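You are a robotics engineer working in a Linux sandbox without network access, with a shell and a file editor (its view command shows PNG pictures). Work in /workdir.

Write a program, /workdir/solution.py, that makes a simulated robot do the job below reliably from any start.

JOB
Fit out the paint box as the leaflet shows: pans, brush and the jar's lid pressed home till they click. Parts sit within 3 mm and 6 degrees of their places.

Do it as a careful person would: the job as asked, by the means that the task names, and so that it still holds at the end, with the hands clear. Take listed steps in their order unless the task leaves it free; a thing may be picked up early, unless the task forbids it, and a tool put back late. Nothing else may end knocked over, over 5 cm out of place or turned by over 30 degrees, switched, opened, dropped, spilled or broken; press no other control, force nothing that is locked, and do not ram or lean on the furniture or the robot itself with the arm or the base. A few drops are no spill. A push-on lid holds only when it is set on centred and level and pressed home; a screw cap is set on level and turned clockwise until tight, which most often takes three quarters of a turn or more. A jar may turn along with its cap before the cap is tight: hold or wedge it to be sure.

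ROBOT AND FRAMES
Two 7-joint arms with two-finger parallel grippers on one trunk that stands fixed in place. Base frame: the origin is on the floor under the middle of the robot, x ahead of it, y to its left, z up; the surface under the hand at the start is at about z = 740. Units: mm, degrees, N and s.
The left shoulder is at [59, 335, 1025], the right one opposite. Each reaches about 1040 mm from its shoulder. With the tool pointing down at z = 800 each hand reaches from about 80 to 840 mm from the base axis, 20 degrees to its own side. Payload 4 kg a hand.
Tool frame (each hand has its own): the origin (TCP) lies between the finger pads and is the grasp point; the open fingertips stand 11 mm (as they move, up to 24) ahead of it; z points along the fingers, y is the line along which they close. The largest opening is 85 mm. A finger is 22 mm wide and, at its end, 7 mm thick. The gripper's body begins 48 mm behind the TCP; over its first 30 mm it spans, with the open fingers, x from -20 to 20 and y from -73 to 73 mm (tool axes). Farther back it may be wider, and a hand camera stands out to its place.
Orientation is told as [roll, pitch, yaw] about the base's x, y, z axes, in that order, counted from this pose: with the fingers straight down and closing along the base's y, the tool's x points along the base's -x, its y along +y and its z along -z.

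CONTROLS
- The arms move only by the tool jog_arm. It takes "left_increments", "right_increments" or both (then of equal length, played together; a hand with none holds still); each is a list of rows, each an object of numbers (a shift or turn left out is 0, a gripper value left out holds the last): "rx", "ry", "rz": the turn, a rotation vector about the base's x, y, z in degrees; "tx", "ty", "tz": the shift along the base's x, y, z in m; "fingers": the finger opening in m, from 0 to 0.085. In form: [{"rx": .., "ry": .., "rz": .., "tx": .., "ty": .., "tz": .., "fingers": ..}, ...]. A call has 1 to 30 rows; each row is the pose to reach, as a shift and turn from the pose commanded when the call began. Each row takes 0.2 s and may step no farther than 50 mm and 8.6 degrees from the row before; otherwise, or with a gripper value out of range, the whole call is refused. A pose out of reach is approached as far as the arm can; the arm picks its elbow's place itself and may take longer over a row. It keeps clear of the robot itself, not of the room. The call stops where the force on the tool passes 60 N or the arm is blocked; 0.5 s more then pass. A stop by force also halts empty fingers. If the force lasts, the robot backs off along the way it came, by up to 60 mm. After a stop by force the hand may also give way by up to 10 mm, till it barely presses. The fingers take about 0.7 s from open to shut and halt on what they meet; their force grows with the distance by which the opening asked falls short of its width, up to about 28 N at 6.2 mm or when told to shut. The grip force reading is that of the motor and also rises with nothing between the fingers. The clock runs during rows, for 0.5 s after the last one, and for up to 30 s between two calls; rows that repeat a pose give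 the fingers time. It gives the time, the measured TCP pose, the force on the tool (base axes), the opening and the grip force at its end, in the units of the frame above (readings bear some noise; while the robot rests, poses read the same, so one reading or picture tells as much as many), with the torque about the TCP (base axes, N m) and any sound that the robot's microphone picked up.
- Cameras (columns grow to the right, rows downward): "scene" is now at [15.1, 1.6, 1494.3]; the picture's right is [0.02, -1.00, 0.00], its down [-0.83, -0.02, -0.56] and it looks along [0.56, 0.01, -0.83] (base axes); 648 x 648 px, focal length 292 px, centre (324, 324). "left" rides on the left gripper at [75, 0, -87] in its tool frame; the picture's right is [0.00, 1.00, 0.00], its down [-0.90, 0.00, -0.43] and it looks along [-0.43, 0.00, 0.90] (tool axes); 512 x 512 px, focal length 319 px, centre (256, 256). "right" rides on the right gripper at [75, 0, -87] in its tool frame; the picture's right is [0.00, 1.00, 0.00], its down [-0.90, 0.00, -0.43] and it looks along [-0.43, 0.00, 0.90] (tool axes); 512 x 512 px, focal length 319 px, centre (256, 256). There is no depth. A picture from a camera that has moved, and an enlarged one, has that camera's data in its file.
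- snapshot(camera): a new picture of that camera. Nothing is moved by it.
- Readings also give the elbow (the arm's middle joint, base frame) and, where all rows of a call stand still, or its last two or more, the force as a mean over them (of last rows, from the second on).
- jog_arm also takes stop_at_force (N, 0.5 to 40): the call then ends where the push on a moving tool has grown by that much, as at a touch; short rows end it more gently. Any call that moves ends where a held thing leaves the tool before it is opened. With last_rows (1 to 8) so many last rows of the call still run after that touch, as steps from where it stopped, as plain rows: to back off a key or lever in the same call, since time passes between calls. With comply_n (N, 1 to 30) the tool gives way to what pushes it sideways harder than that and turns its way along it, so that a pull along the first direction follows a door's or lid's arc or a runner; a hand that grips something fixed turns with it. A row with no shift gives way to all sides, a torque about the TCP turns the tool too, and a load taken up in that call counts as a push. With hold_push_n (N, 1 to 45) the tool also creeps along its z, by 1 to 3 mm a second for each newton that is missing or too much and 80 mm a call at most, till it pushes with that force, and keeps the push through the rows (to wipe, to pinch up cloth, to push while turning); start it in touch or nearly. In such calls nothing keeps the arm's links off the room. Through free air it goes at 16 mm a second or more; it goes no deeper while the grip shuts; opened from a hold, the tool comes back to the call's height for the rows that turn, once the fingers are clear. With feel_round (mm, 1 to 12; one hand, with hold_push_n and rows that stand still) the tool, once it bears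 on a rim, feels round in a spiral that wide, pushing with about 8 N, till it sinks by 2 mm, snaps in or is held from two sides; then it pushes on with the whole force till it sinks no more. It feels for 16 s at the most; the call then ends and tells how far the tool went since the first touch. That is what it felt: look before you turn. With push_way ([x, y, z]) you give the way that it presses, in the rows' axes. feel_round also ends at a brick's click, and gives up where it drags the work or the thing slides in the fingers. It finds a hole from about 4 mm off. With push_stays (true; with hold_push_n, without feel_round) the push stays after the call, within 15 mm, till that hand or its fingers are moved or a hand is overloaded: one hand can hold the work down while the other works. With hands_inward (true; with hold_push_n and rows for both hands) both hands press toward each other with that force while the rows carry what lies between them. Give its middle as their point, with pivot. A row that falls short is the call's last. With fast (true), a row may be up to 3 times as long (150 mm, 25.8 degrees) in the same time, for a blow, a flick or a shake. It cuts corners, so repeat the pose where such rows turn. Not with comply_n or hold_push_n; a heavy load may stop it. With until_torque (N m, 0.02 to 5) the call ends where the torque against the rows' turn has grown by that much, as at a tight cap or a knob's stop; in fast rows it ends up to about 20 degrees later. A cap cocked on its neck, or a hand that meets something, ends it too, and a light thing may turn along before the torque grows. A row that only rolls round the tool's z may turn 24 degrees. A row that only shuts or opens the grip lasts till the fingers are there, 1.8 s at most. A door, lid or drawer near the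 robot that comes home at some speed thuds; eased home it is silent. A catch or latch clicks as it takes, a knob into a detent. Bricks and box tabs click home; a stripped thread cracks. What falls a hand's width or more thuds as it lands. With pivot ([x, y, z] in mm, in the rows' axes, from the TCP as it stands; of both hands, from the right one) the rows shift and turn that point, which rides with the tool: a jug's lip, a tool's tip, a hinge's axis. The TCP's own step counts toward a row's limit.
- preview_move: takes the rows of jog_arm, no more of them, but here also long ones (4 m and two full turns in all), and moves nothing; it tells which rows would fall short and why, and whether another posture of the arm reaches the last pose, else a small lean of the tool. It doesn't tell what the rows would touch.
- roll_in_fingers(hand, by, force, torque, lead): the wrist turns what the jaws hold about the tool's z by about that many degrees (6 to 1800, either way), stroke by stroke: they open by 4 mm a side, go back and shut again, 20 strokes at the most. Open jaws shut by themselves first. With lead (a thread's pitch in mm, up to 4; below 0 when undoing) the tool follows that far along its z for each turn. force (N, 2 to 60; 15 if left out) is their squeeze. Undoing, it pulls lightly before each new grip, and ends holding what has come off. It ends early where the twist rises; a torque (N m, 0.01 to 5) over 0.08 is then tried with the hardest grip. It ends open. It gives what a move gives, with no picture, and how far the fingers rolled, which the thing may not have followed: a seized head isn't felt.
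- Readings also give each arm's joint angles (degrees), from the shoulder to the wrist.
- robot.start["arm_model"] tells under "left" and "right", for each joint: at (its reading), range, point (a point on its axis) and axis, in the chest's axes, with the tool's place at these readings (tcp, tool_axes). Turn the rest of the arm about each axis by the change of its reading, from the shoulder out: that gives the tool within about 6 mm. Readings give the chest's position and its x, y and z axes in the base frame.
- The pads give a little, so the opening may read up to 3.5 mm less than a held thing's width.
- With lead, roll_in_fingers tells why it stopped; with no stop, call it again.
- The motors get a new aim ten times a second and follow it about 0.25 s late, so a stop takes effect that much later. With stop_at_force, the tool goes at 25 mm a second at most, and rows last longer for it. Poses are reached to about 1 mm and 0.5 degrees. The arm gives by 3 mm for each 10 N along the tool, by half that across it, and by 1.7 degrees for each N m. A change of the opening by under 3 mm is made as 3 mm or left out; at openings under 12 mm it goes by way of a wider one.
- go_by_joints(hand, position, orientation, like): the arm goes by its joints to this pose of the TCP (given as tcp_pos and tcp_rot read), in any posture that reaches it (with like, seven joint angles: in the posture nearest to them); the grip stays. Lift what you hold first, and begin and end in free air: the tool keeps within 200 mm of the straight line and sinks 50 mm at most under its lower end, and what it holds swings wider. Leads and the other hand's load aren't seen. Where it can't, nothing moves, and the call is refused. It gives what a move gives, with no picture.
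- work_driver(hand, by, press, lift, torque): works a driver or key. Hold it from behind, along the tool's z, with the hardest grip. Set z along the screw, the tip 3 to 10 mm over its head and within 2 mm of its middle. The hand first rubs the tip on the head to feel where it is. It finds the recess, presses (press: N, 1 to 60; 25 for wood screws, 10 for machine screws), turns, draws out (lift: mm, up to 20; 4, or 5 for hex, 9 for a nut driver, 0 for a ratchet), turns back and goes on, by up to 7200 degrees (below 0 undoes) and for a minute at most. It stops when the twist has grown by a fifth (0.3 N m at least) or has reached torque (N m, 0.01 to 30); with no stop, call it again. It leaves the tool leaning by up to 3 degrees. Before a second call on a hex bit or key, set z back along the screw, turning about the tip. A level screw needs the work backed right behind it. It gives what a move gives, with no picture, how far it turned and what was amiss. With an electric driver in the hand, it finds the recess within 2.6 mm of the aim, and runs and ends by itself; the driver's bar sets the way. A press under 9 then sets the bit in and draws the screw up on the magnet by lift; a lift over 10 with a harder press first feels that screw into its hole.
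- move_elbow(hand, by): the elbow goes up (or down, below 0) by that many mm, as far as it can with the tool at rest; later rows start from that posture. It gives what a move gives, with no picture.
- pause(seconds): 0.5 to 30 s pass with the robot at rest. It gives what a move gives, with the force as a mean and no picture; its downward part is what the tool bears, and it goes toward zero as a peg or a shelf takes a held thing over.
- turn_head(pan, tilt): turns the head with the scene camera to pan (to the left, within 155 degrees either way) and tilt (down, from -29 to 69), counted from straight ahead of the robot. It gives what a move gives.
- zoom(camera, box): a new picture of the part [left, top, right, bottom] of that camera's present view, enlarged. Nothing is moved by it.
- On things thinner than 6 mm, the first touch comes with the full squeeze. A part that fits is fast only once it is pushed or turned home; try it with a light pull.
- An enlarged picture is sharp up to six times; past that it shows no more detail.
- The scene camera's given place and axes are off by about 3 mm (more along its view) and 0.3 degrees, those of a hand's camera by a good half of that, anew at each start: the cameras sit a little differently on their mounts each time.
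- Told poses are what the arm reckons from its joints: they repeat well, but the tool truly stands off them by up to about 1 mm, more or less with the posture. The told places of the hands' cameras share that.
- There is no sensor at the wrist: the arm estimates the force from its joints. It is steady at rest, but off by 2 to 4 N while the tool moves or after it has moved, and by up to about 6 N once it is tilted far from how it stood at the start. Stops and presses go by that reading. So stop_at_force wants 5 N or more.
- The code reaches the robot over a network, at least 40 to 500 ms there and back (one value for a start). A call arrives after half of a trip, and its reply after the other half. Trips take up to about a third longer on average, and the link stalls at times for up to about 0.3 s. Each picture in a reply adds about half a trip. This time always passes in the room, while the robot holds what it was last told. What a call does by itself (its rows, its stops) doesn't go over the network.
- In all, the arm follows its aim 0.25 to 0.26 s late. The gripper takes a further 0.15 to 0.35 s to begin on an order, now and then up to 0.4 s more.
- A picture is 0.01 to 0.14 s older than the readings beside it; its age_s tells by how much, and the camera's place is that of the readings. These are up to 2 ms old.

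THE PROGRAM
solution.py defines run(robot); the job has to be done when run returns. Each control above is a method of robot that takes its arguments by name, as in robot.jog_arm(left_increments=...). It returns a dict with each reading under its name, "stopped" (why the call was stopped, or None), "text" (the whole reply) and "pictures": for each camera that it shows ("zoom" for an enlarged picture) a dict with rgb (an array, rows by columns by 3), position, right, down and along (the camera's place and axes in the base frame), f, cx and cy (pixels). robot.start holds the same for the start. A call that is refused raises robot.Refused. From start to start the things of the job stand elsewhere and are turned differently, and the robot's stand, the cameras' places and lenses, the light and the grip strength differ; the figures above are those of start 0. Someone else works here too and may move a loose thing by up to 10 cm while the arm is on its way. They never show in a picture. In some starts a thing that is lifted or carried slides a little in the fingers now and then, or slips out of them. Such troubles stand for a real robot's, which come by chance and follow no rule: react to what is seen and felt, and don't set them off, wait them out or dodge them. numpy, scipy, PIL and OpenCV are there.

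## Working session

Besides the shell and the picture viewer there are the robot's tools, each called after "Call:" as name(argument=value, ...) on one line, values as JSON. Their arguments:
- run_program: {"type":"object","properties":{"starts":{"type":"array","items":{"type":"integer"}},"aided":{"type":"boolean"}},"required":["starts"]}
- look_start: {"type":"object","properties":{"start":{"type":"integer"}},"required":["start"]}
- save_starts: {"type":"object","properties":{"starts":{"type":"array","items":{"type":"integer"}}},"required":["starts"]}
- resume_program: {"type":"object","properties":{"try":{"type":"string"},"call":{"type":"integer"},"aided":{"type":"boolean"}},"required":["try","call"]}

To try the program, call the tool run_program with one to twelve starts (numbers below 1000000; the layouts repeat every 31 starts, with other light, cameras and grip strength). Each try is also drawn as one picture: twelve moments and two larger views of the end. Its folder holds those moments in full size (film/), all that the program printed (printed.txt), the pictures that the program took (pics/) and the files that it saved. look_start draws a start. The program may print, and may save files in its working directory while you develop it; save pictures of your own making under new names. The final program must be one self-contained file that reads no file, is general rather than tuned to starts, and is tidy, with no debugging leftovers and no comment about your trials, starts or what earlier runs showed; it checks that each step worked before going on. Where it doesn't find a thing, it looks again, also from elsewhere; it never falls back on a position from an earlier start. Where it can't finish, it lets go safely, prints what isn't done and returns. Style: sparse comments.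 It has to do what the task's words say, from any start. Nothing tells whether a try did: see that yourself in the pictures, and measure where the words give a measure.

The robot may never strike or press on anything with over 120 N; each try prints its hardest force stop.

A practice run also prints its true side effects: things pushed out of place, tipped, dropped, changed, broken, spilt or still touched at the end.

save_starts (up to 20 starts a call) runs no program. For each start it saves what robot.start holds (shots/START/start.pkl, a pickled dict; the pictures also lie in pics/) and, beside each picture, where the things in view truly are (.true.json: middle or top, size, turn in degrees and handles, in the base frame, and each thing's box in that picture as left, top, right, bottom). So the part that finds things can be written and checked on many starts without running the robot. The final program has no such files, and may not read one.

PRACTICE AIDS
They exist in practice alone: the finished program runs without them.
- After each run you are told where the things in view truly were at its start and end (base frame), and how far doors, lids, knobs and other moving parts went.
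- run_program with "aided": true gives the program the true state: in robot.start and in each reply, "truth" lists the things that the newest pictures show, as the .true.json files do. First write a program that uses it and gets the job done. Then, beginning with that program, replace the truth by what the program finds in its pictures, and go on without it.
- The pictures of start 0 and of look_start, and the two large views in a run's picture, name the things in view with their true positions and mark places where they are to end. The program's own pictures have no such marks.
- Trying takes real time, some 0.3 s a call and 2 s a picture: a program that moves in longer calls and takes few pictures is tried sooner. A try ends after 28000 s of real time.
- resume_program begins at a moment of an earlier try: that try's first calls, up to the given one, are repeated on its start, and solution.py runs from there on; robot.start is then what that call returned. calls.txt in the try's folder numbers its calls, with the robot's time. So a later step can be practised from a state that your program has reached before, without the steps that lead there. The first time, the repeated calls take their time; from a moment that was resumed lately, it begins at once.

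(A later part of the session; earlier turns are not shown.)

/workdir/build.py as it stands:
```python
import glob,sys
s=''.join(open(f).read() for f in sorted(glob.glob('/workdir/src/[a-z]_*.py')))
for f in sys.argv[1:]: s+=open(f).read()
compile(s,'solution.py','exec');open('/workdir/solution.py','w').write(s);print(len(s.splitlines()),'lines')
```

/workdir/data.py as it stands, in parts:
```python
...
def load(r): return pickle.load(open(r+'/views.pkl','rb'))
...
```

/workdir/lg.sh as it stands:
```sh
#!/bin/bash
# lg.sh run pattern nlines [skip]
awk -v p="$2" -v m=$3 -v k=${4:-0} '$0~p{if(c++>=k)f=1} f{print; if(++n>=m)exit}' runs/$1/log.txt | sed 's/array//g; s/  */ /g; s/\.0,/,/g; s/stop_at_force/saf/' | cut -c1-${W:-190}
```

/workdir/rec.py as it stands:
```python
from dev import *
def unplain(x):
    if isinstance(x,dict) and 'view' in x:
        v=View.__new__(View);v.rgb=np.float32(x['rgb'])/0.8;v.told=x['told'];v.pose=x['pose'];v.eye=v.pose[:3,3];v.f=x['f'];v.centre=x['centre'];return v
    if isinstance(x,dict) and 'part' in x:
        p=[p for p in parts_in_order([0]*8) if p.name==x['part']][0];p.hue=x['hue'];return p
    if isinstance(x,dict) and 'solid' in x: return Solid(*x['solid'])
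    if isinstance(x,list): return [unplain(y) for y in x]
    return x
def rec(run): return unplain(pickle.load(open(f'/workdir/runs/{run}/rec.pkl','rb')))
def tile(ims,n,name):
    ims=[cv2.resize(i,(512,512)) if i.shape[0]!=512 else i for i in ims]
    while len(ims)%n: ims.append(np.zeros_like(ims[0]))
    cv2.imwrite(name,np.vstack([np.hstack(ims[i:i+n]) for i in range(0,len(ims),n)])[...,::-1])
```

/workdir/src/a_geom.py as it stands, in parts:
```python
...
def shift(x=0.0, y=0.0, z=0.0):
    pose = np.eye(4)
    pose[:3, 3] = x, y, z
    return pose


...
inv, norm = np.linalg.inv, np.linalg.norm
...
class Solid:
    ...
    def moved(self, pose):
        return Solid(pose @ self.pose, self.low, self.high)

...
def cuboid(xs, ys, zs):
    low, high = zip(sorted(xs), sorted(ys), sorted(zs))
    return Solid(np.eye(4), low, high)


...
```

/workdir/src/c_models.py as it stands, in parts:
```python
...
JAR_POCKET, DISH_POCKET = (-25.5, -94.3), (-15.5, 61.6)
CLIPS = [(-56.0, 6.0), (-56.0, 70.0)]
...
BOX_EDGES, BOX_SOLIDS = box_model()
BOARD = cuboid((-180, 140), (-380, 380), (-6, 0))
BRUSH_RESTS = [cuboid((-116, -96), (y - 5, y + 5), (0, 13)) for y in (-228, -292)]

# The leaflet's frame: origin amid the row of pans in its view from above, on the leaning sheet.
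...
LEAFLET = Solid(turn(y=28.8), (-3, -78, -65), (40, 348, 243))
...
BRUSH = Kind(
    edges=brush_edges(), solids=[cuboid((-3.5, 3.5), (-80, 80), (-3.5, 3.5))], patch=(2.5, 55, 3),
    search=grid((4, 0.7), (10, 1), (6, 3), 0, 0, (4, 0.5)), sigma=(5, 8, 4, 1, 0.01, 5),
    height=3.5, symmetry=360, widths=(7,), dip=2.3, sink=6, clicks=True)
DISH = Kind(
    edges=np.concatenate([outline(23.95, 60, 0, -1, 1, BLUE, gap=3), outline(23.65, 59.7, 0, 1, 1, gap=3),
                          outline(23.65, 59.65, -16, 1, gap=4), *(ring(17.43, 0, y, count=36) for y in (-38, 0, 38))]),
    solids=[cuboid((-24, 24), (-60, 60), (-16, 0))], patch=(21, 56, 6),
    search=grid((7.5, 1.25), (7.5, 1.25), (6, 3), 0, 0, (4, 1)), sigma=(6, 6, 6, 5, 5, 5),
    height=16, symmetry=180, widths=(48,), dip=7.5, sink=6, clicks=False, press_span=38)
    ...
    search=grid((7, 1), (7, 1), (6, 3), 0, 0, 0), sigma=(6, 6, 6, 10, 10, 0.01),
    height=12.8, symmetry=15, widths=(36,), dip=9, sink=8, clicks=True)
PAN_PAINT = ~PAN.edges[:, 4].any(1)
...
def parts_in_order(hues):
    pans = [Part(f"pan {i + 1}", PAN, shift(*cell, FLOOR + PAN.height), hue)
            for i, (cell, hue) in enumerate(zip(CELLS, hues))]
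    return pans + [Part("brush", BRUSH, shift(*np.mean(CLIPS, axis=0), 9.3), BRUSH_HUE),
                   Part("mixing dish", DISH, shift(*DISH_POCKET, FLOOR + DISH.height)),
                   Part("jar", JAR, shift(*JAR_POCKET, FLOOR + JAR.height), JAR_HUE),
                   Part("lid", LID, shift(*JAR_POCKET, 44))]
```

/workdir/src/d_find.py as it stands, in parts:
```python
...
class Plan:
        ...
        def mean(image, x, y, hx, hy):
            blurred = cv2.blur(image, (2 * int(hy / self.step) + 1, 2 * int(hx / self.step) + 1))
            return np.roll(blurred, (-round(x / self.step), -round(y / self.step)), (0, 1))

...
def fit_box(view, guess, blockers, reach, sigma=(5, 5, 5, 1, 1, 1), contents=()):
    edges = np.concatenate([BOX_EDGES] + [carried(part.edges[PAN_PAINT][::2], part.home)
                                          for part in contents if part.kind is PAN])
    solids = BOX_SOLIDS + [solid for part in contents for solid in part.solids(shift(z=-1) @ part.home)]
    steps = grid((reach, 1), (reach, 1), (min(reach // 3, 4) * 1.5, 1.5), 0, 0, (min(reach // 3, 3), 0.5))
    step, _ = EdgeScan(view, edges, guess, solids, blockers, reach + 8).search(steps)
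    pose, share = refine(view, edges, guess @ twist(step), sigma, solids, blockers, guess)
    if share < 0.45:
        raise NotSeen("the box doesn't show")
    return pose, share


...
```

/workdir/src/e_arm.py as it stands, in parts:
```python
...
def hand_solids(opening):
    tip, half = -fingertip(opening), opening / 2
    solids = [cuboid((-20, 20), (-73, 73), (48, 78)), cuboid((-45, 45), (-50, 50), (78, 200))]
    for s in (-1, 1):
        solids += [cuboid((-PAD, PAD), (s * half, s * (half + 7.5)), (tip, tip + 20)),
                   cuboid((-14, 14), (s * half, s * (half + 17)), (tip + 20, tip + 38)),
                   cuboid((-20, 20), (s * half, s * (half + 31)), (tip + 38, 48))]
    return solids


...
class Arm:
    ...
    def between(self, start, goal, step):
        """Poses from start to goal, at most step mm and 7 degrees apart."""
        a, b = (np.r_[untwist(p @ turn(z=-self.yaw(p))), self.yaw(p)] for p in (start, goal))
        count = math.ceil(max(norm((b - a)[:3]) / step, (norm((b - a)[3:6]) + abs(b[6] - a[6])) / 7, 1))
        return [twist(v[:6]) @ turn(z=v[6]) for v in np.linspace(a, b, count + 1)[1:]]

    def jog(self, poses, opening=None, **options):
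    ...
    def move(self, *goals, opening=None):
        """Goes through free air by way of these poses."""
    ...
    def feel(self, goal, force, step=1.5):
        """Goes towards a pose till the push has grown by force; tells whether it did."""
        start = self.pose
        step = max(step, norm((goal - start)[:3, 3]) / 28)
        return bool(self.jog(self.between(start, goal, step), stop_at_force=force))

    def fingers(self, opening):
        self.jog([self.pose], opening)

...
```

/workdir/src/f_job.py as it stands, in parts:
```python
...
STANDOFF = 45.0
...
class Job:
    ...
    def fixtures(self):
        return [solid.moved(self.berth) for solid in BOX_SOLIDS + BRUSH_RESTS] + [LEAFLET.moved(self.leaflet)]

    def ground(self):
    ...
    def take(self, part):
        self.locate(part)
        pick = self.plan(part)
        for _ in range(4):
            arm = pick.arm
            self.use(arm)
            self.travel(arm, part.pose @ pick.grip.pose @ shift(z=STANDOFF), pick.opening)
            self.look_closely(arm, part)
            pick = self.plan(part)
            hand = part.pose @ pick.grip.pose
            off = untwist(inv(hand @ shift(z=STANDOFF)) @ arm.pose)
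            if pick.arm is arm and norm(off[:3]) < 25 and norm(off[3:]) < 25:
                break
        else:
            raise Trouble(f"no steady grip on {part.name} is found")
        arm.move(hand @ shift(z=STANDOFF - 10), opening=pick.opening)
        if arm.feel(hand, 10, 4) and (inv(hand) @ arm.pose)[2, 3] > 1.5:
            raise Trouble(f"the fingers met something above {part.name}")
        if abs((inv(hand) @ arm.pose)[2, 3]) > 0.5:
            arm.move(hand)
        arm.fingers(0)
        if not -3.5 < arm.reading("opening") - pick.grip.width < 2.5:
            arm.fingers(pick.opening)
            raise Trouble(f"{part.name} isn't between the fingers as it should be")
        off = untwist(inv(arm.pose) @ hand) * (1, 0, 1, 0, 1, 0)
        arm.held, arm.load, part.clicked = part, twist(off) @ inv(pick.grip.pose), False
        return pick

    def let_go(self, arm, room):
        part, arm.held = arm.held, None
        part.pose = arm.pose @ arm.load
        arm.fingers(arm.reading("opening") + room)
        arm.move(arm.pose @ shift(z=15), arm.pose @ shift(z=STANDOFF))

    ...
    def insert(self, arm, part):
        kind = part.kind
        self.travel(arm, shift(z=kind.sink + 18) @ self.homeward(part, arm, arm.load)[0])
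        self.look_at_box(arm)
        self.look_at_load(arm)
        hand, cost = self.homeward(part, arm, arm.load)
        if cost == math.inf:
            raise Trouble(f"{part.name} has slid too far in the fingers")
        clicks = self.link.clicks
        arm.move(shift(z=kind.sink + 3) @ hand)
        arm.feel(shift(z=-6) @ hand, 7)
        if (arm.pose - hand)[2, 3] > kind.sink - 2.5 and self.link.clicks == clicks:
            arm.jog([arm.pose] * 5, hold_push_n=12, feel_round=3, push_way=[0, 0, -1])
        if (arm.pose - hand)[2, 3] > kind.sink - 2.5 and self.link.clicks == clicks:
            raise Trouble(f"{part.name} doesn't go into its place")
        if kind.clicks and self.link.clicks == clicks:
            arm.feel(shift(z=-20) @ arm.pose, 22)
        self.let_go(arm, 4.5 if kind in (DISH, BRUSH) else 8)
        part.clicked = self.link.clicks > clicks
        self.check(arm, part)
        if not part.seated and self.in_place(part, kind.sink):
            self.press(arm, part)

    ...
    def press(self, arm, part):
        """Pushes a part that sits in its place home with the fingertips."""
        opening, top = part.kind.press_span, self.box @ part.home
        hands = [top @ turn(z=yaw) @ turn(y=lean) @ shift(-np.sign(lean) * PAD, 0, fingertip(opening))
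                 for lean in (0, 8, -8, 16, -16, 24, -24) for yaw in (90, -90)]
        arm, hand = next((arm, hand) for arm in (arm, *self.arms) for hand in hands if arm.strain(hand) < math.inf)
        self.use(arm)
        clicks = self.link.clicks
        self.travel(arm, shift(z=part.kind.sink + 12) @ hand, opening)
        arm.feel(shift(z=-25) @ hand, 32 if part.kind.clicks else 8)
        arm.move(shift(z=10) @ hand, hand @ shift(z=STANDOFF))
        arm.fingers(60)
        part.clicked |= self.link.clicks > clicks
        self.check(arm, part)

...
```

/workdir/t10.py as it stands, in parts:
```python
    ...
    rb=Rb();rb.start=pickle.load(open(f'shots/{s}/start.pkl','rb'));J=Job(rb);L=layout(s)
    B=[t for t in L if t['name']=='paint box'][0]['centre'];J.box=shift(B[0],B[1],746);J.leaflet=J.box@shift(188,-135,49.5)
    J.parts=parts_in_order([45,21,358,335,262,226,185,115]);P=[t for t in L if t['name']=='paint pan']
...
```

```bash
cd /workdir; ./lg.sh 016_start4 'take..\x27brush' 120
```

```text
take ['brush']
 plan right lean 0 w7 op23 yaw -89 spot None 0.0s
 #161 t334 r n7 [545.2, -201.2, 886.9] [-0.2, 0.2, -89.1] F [1.4, -0.7, -1.8] op 52.8 
 #162 snapshot {'camera': 'right'} 
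 find_part brush [ 537.86 -199.8 756.25 -0.76 0.03 0.24] s0.32 0.4s
 plan right lean 0 w7 op23 yaw -90 spot None 0.0s
 #163 t336 r n2 [538.1, -198.8, 823.1] [0.2, -0.7, -89.6] F [0.3, -0.8, -0.5] op 22.8 
 #164 zoom {'camera': 'right', 'box': [82, 50, 427, 395]} 
 fit_closely brush [ 537.96 -199.62 757.57 -0.47 0.03 0.17] q0.91 truth [537, -200, 758.0] y-90.0 t15 err [ 0.96 0.38 -0.43] 0.3s
 plan right lean 0 w7 op23 yaw -90 spot None 0.1s
 #165 t338 r n1 [537.7, -199.8, 815.4] [-0.3, -0.7, -89.6] F [1.5, 0.6, -0.2] op 22.8 
 #166 t341 r n9 {'saf': 10} [537.8, -198.9, 779.7] [0.1, -0.2, -90.0] F [0.4, -1.1, 1.1] op 22.8 
 #167 t342 r n1 [537.8, -199, 779.9] [0.2, -0.2, -90.0] F [0.6, -1.1, 1.0] op 6.8 
insert ['right', 'brush']
 #168 t346 r n11 [587, 99.2, 801.4] [0, 0.3, -90.0] F [1.3, -0.5, -1.4] op 6.8 
 #169 snapshot {'camera': 'right'} 
 fit_box (([643.25, 60.99, 746.13, -0.01, -0.02, -0.09]), 0.63) 0.3s
 #170 zoom {'camera': 'right', 'box': [46, 45, 464, 463]} 
 fit_held brush slip [ 0.81 0.11 0.35 0.07 -0.15 0.17] q0.84 truth [587, 98, 780.0] y-90.0 t19 err [ 0.14 -0.1 -0.59] 0.1s
 #171 t348 r n1 [587.8, 99.1, 787.4] [0, 0.3, -90.0] F [1.4, 0.3, -0.3] op 6.8 
 #172 t351 r n11 {'saf': 7} [587.8, 99.2, 778.8] [0, 0.2, -90.0] F [1.3, 0.3, 2.3] op 6.8 the force on the tool ch 
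 #173 t355 r n14 {'saf': 22} [587.4, 100.2, 774.7] [0, 0.3, -90.0] F [-0.1, -0.9, 3.2] op 6.8 the force on the tool ch ['heard: snap']
 #174 t357 r n1 [588.3, 99.4, 774.8] [-0.1, 0.3, -90.1] F [1.3, 0.9, 3.2] op 13.3 
 #175 t359 r n3 [587.2, 98.6, 817.5] [-0.2, -0.1, -90.0] F [2.4, -0.9, -1.7] op 11.8 
 #176 snapshot {'camera': 'right'} 
 fit_box (([643.14, 61.09, 746. , -0.01, -0.01, -0.01]), 0.71) 0.4s
 #177 zoom {'camera': 'right', 'box': [81, 45, 431, 395]} 
 fit_closely brush [587.27 98.58 756.82 -0.26 -0. 0.14] q0.88 truth [587, 98, 758.0] y-90.0 t18 err [ 0.27 0.58 -1.18] 0.2s
 miss brush [ 0.13 -0.51 1.53 -0.25 0.01 0.15] 0.0s
take ['mixing dish']
 plan right lean 8 w48 op64 yaw -59 spot None 0.0s
 #178 t364 r n12 [734.8, -286.2, 893.0] [0.2, 0.2, -59.2] F [0.5, -1, 0.7] op 11.8 
 #179 snapshot {'camera': 'right'} 
 find_part mixing dish [ 728.42 -285.66 761.28 -0.12 -0.02 30.64] s0.33 0.6s
 find_part lid [ 632.36 -309.04 758.1 -0.33 0.02 0. ] s0.46 0.2s
 plan right lean 8 w48 op64 yaw -59 spot None 0.0s
 #180 t367 r n3 [732.8, -292.8, 821.4] [-0.2, 7.9, -59.6] F [1.6, 0.6, -0.2] op 65.0 
 #181 zoom {'camera': 'right', 'box': [114, 107, 394, 387]} 
 fit_closely mixing dish [ 728.33 -285.25 761.37 0.04 -0.55 30.62] q0.93 truth [728, -286, 754.0] y-59.0 t0 err [ 0.4 0.78 -0.63] 0.2s
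 plan right lean 8 w48 op64 yaw -59 spot None 0.0s
 #182 t368 r n1 [731.3, -290.8, 811.1] [0.7, 7.8, -59.4] F [0.7, 0.8, 0.1] op 65.0 
 #183 t371 r n9 {'saf': 10} [729.8, -287.4, 776.6] [0.7, 7.8, -59.4] F [1.7, 0.3, 0.4] op 65.0 
 #184 t373 r n1 [729.8, -287.8, 776.8] [0.4, 7.9, -59.4] F [1.2, 0.4, -0.1] op 47.9 
insert ['right', 'mixing dish']
 #185 t378 r n18 [627.5, 120.3, 806.9] [0.2, 8.2, -89.4] F [2.2, -0.6, -1.8] op 47.9 
 #186 snapshot {'camera': 'right'} 
 fit_box (([643.99, 61.28, 745.88, -0.02, 0. , 0. ]), 0.62) 0.3s
 #187 zoom {'camera': 'right', 'box': [86, 120, 425, 459]} 
 fit_held mixing dish slip [ 0.93 -0.24 -1.48 0.18 -0.32 -0.42] q0.81 truth [627, 122, 782.0] y-90.0 t0 err [ 0.4 0.51 -0.13] 0.3s
 #188 t380 r n1 [628.6, 120.5, 790.2] [-0.1, 8.1, -90.0] F [1.7, -0.5, -1.7] op 47.9 
 #189 t383 r n9 {'saf': 7} [628.6, 120.4, 781.0] [-0.1, 8, -89.7] F [0.3, -0.2, 1.1] op 47.9 the force on the tool ch 
 #190 t385 r n1 [628.6, 120.2, 781.0] [-0.1, 8.5, -89.7] F [1.4, 0.1, 0.3] op 52.4 
 #191 t387 r n3 [627.9, 112.8, 825.3] [-0.2, 8.4, -89.7] F [1.4, 0.3, -0.3] op 52.4 
 #192 snapshot {'camera': 'right'} 
 fit_box (([643.81, 61.12, 746.02, 0. , -0.01, -0.08]), 0.57) 0.4s
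 #193 zoom {'camera': 'right', 'box': [118, 106, 398, 386]} 
 fit_closely mixing dish [628.83 122.96 764.97 -0.11 -0.26 0.26] q0.89 truth [628, 123, 758.0] y-90.0 t0 err [ 0.87 -0.06 -1.03] 0.2s
 miss mixing dish [ 0.44 0.21 -1.04 -0.11 -0.25 0.34] 0.0s
take ['jar']
 plan right lean 0 w42 op58 yaw -160 spot None 0.1s
 #194 t392 r n12 [652, -150.6, 903.0] [0, -0.1, -160.2] F [2.3, -1.3, 0.2] op 52.4 
 #195 snapshot {'camera': 'right'} 
 find_part jar [ 644.61 -150.27 772.74 0.01 -0.43 19.5 ] s0.28 0.5s
 plan right lean 0 w42 op58 yaw -161 spot None 0.1s
 #196 t394 r n3 [644, -149.9, 827.8] [0.2, 0.4, -160.1] F [0.6, -0.1, 0.1] op 58.5 
 #197 zoom {'camera': 'right', 'box': [178, 179, 335, 336]} 
 fit_closely jar [ 644.66 -149.91 773.88 0.1 -0.1 18.92] q0.95 truth [645, -150, 765.0] y19.0 t0 err [-0.33 0.1 0.38] 0.3s
 plan right lean 0 w42 op58 yaw -161 spot None 0.0s
 #198 t396 r n1 [645.1, -150, 818.3] [-0.5, 0.2, -161.1] F [0.2, -0.1, 0.4] op 58.5 
 #199 t399 r n9 {'saf': 10} [644.4, -149.8, 783.6] [0, 0, -161.1] F [0.6, -0.1, -0.6] op 58.5 
 #200 t401 r n1 [644.5, -149.9, 783.6] [0, 0, -161.1] F [0.7, 0.1, -0.5] op 42.2 
insert ['right', 'jar']
 #201 t405 r n13 [618.6, -32.7, 815.9] [-0.1, 0, -90.2] F [1.2, -1.7, -1.1] op 42.2 
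 #202 snapshot {'camera': 'right'} 
 fit_box (([643.68, 60.34, 746.1 , -0.01, -0.02, 0.06]), 0.53) 0.3s
 #203 zoom {'camera': 'right', 'box': [159, 212, 351, 404]} 
 fit_held jar slip [-0.07 0.45 0.58 0.39 -0.02 0.46] q0.83 truth [618, -32, 798.0] y90.0 t0 err [ 1.14 -0.47 0.25] 0.1s
 #204 t407 r n1 [617.4, -34.4, 801.1] [0.4, -0.4, -89.8] F [1, -0.7, -1.3] op 42.2 
 #205 t410 r n13 {'saf': 7} [618.7, -35.1, 787.8] [-0.1, -0.1, -90.0] F [0.9, -1, 0.9] op 42.2 the force on the tool ch 
 #206 t412 r n1 [618.8, -34.2, 787.7] [-0.1, -0.1, -90.0] F [1.1, -1.9, -0.5] op 50.2 
 #207 t414 r n3 [618.5, -34, 832.8] [-0.1, 0, -90.0] F [2.2, -0.7, 0.2] op 50.2 
 #208 snapshot {'camera': 'right'} 
 fit_box (([643.53, 60.25, 746.14, -0.01, -0.01, 0.07]), 0.56) 0.3s
 #209 zoom {'camera': 'right', 'box': [177, 181, 334, 338]} 
 fit_closely jar [618.77 -34.8 777.74 -0.13 -0. 90.11] q0.83 truth [618, -34, 769.0] y90.0 t0 err [ 0.79 -0.81 0.24] 1.6s
 miss jar [ 0.64 -0.73 -0.41 -0.07 -0.07 0.05] 0.0s
take ['lid']
 plan right lean 0 w36 op52 yaw -210 spot None 0.7s
 #210 t422 r n18 [632.7, -309.1, 888.2] [-0.3, 0.1, 150.0] F [0.9, 0.2, -0.8] op 50.2 
 #211 snapshot {'camera': 'right'} 
 find_part lid [ 632. -308.6 758.35 -0.04 -0.06 -0. ] s0.49 0.2s
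 plan right lean 0 w36 op52 yaw -210 spot None 0.6s
 #212 t424 r n3 [632, -308.7, 817.4] [0.4, 0, 150.2] F [1.5, 0.5, -0.5] op 53.2 
 #213 zoom {'camera': 'right', 'box': [176, 180, 330, 334]} 
 fit_closely lid [ 632.25 -309.04 758.89 0.53 -0.66 0. ] q0.87 truth [632, -309, 752.0] y63.0 t0 err [0.32 0.02 0.49] 0.1s
 plan right lean 0 w36 op52 yaw -210 spot None 0.7s
 #214 t427 r n1 [630.7, -309.4, 808.0] [-1, 0.4, 149.7] F [1.6, 0.6, 0.5] op 53.2 
 #215 t429 r n9 {'saf': 10} [632.9, -309.4, 773.5] [-0.8, 0, 150.2] F [2.2, 0.2, 1.8] op 53.2 
 #216 t431 r n1 [632.8, -309.4, 773.8] [-0.8, 0, 150.2] F [2.2, 0.1, 1.9] op 36.1 
insert ['right', 'lid']
 #217 t436 r n20 [617.9, -33.3, 830.1] [0.3, -0.3, -89.9] F [1.8, -1, 0.2] op 36.1 
 #218 snapshot {'camera': 'right'} 
 fit_box (([643.69, 60.24, 746.17, -0.02, -0.02, 0.07]), 0.58) 0.2s
 #219 zoom {'camera': 'right', 'box': [166, 219, 342, 395]} 
 fit_held lid slip [-0.32 -0.38 -0.02 1.01 -0.68 -0.02] q0.85 truth [618, -34, 809.0] y-177.0 t1 err [ 0.01 0.02 -0.21] 0.1s
 #220 t438 r n1 [618.3, -33, 816.8] [-0.1, -0.2, -90.0] F [1, 0.1, -0.5] op 36.1 
 #221 t441 r n12 {'saf': 7} [618.7, -33.1, 808.9] [-0.2, -0.2, -90.0] F [0.9, -0.8, 1.8] op 36.1 the force on the tool ch 
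 #222 t445 r n14 {'saf': 22} [619, -32.4, 803.1] [0, -0.1, -90.0] F [-5.8, -5.1, 21.7] op 36.1 ['heard: snap']
 #223 t447 r n1 [619.5, -32.5, 802.9] [-0.1, -0.2, -89.9] F [1.6, -1.7, -0.4] op 44.8 
 #224 t448 r n3 [618.9, -32.7, 833.8] [-0.1, -0.1, -90.0] F [1.4, -0.9, -0.8] op 44.8 
 insert !! the right arm didn't get there (out of reach)
recover []
take ['lid']
 plan right lean 0 w36 op52 yaw -90 spot None 0.9s
 #225 t450 r n3 [618.7, -32.6, 918.0] [-0.1, -0.1, -89.9] F [1.9, 0.6, 0.2] op 44.8 
 #226 snapshot {'camera': 'right'} 
 find_part lid [619.38 -39.4 757.89 0.06 -0.05 -0. ] s0.22 0.3s
 plan !! no grip on lid is free
 take !! no grip on lid is free
recover []
```

```bash
cd /workdir; ls runs/016_start4 runs/016_start4/film; cat runs/016_start4/printed.txt; ls runs/016_start4/pics | tail -5; python3 -c "
import json;print(json.dumps(json.load(open('start0/pics/000_scene.json')))[:600])"; ls shots | wc -l
```

```text
runs/016_start4:
calls.txt
film
film.png
log.txt
pics
printed.txt
rec.pkl
solution.py

runs/016_start4/film:
00_0s.png
01_23s.png
02_80s.png
03_99s.png
04_127s.png
05_163s.png
06_208s.png
07_264s.png
08_334s.png
09_399s.png
10_514s.png
11_648s.png
lid: the right arm didn't get there (out of reach)
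lid: no grip on lid is free
lid: no grip on lid is free
lid: no grip on lid is free
lid: lid isn't found
Stopped: lid can't be fitted
Not done: lid
calls 268 t 647.8
303_right.png
305_right.json
305_right.png
307_right.json
307_right.png
{"position": [15.1, 1.6, 1494.3], "right": [0.0227, -0.9997, 0.0], "down": [-0.8279, -0.0188, -0.5605], "along": [0.5604, 0.0127, -0.8281], "f": 292.0, "cx": 324.0, "cy": 324.0, "age_s": 0.1}
31
```

View /workdir/start0/pics/000_scene.png

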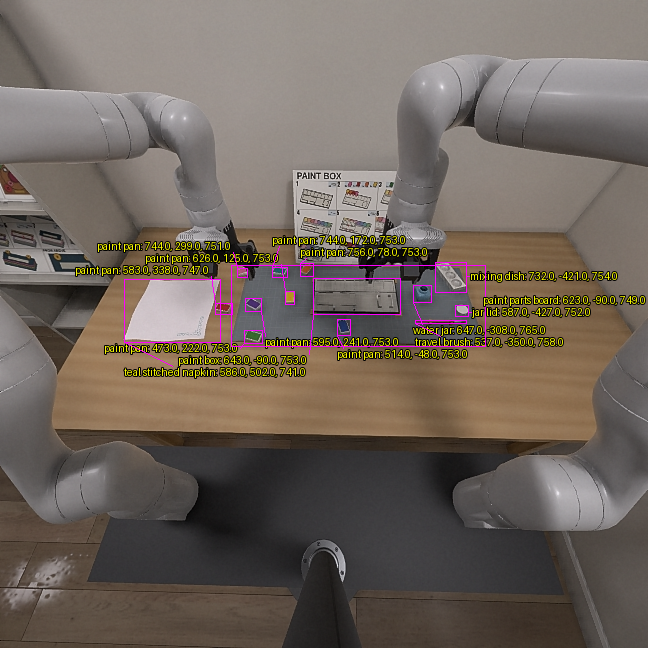

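```bash
cd /workdir; export OMP_NUM_THREADS=1 OPENBLAS_NUM_THREADS=1; python3 -c "
from rec import *
R=rec('016_start4')
ims=[]
for n,name,a,r in R:
    if n in (186,192,218,219): ims.append(np.uint8((a[0].rgb).clip(0,255)))
tile(ims,2,'v/a.png')
"; grep -n "slipped\|took\|leaves\|left the" runs/016_start*/log.txt | cut -c1-220
```

```text
runs/016_start0/log.txt:385:  #210 t464 r n11  [585.8, -51.1, 801.0] [0.1, -0.1, -89.9] F [-1.1, -0.8, -0.1] op 0.0 the held thing left the  
runs/016_start0/log.txt:386:  insert !! the part slipped out of the fingers
runs/016_start7/log.txt:254:  #131 t258 l n16  [662.0, 423.1, 807.7] [-2.2, 28.6, 79.7] F [0.7, -2.0, 0.3] op 0.0 the held thing left the  
runs/016_start7/log.txt:255:  insert !! the part slipped out of the fingers
```

View /workdir/v/a.png

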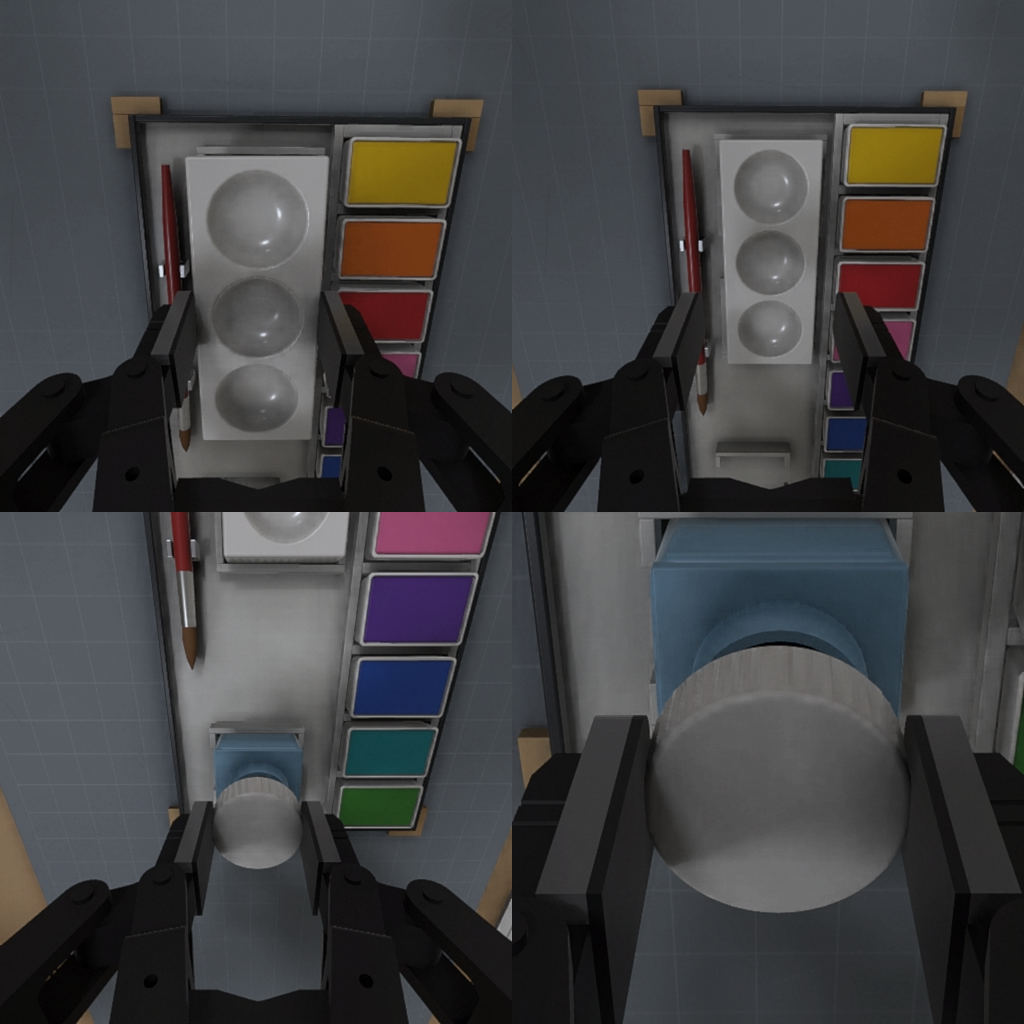

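```bash
cd /workdir; python3 - <<'E'
import re
def sub(f,a,b,n=1):
    s=open(f).read(); assert s.count(a)>=1,(f,a); 
    if n==1: assert s.count(a)==1,(f,a,s.count(a))
    open(f,'w').write(s.replace(a,b))
C,D,E_,F='src/c_models.py','src/d_find.py','src/e_arm.py','src/f_job.py'
sub(C,"shift(*np.mean(CLIPS, axis=0), 9.3)","shift(*np.mean(CLIPS, axis=0), 11.7)")
sub(C,"shift(*JAR_POCKET, 44)","shift(*JAR_POCKET, 47.3)")
sub(C,"dip=9, sink=8, clicks=True","dip=9, sink=7.5, clicks=True")
sub(C,"""BRUSH_RESTS = [cuboid((-116, -96), (y - 5, y + 5), (0, 13)) for y in (-228, -292)]
""","""BOX_LEDGE = cuboid((-76, 76), (-142, 142), (0, 4.3))
CORNER_STOPS = [cuboid((56 * s, 83 * s), (122 * t, 149 * t), (0, 6)) for s in (-1, 1) for t in (-1, 1)]
BRUSH_RESTS = [cuboid((-116, -96), (y - 5, y + 5), (0, 13)) for y in (-228, -292)]
""")
sub(D,"if share < 0.45:","if share < 0.35:")
sub(E_,"(s * half, s * (half + 7.5))","(s * half, s * (half + 8))")
sub(E_,'''        """Goes towards a pose till the push has grown by force; tells whether it did."""
        start = self.pose
        step = max(step, norm((goal - start)[:3, 3]) / 28)
        return bool(self.jog(self.between(start, goal, step), stop_at_force=force))
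''','''        """Goes towards a pose till the push has grown by force; tells whether it met something."""
        step = max(step, norm((goal - self.pose)[:3, 3]) / 28)
        if self.jog(self.between(self.pose, goal, step), stop_at_force=force):
            return True
        short = (self.pose - goal)[:3, 3]
        if norm(short) > 2:
            self.jog([shift(*short) @ self.pose])  # rows count from the aim, so this eases the push
        return norm(short) > 2
''')
sub(F,"""        return [solid.moved(self.berth) for solid in BOX_SOLIDS + BRUSH_RESTS] + [LEAFLET.moved(self.leaflet)]
""","""        solids = BOX_SOLIDS + [BOX_LEDGE] + CORNER_STOPS + BRUSH_RESTS
        return [solid.moved(self.berth) for solid in solids] + [LEAFLET.moved(self.leaflet)]
""")
sub(F,"""        if arm.feel(hand, 10, 4) and (inv(hand) @ arm.pose)[2, 3] > 1.5:
""","""        arm.feel(hand, 10, 4)
        if (inv(hand) @ arm.pose)[2, 3] > 1.7:
""")
sub(F,"""            arm.feel(shift(z=-20) @ arm.pose, 22)
        self.let_go(arm, 4.5 if kind in (DISH, BRUSH) else 8)
        part.clicked = self.link.clicks > clicks
""","""            arm.feel(shift(z=-26) @ arm.pose, 22)
        part.clicked = self.link.clicks > clicks
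        self.let_go(arm, 4.5 if kind in (DISH, BRUSH) else 8)
""")
sub(F,"""        arm.feel(shift(z=-25) @ hand, 32 if part.kind.clicks else 8)
        arm.move(shift(z=10) @ hand, hand @ shift(z=STANDOFF))
        arm.fingers(60)
        part.clicked |= self.link.clicks > clicks
""","""        force = 32 if part.kind.clicks else 8
        arm.feel(shift(z=-force - 3) @ hand, force)
        part.clicked |= self.link.clicks > clicks
        arm.move(shift(z=10) @ hand, hand @ shift(z=STANDOFF))
        arm.fingers(60)
""")
sub('t10.py',"J.leaflet=","J.berth=J.box;J.leaflet=")
E
python3 build.py dbg.py; export OMP_NUM_THREADS=1 OPENBLAS_NUM_THREADS=1; (python3 t10.py 0 > v/p0.txt & python3 t10.py 1 > v/p1.txt; wait); cat v/p0.txt v/p1.txt | sort -n
```

```text
1264 lines
0 [643.0, -90.0] L L4 R L16 L20 L>R R20 R12 R R R R 1.9
1 [643.0, -40.0] L L L4 L8 L12 R R20 R16 R R R R 1.2
2 [643.0, -40.0] L L L4 L8 L12 L20 L20 R-20 R R R R 1.0
3 [643.0, 60.0] L L L L L L L8 L12 R R8 R R 1.1
4 [643.0, 60.0] L L L L L L L8 L12 R R8 R R 1.0
5 [643.0, -40.0] L L8 L4 L8 L12 L20 R16 R16 R R R4 R 1.1
6 [643.0, -40.0] L L8 L4 L8 L12 L20 L20 R20 R R-8 R R 1.1
7 [693.0, 60.0] L L20 L* L4 L8 L16 L16s>R12 L>R8 R8 R20 R R 2.5
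8 [643.0, 10.0] L L L L L4 R L16 L20 R R R R 1.3
9 [643.0, 60.0] L L8 L L L8s>L L L8* L12 R R16 R R 1.7
10 [643.0, -40.0] L L8s>L L4 L8 L12 R20 L20 R16 R R8 R R 1.9
11 [643.0, -40.0] L L L4 L8* L12 R L20 R-20 R R R R 1.0
12 [643.0, -40.0] L L4 L4 L8 L12 L12 R20 R20 R R R R 0.9
13 [643.0, -140.0] L8 L8 R R-4 L12>R R R16 R R R R R 1.8
14 [643.0, -40.0] L L L4 L8 L8 R R20 R20 R R R R 1.0
15 [643.0, 60.0] L L4 L L L8s>L L L8 L12 R R8 R R 1.7
16 [643.0, 60.0] L L4 L L L L L8 L12 R R8 R R 1.1
17 [643.0, 60.0] L L L L L8 L L8 L12 R R8 R R 1.1
18 [643.0, 60.0] L L-12* L L L8 L L8 L12 R R8 R R 1.0
19 [643.0, 60.0] L L12s*>L L L L L4 L8 L12 R R8 R R 1.7
20 [643.0, -40.0] L L L4 L8 L12 R L20 L16>R R R R4 R 1.7
21 [643.0, 60.0] L L-4 L L L-12 L L8 L12 R R16 R R 1.0
22 [643.0, -90.0] L L4 L12 L16 L20 R R12s>R L8s>R R R R8 R 2.4
23 [643.0, -40.0] L L8s>L L4 L8 L16 R L20 L8s>R R R R R 2.2
24 [643.0, -40.0] L L L4 L8 L16 L20 L20 R16 R R R R 0.9
25 [693.0, 10.0] L L16 L8 L12 L16 L>R8 L4s>R4 R20 R R16 R R 2.3
26 [693.0, 10.0] L L12 L8 L12 L16 R8 L16s>R4 L>R R R12 R R 2.0
27 [643.0, 60.0] L L L L L L4 L8 R R8 R R 1.2
28 [643.0, 60.0] L L8 L L L L L8 L12 R R8 R R 1.0
29 [643.0, -90.0] L L R L16 L20 L>R R12 L4s>R R R4 R R 2.1
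30 [643.0, -90.0] L L8 R L16 L20 L>R R20 R8 R R R R 1.6
```

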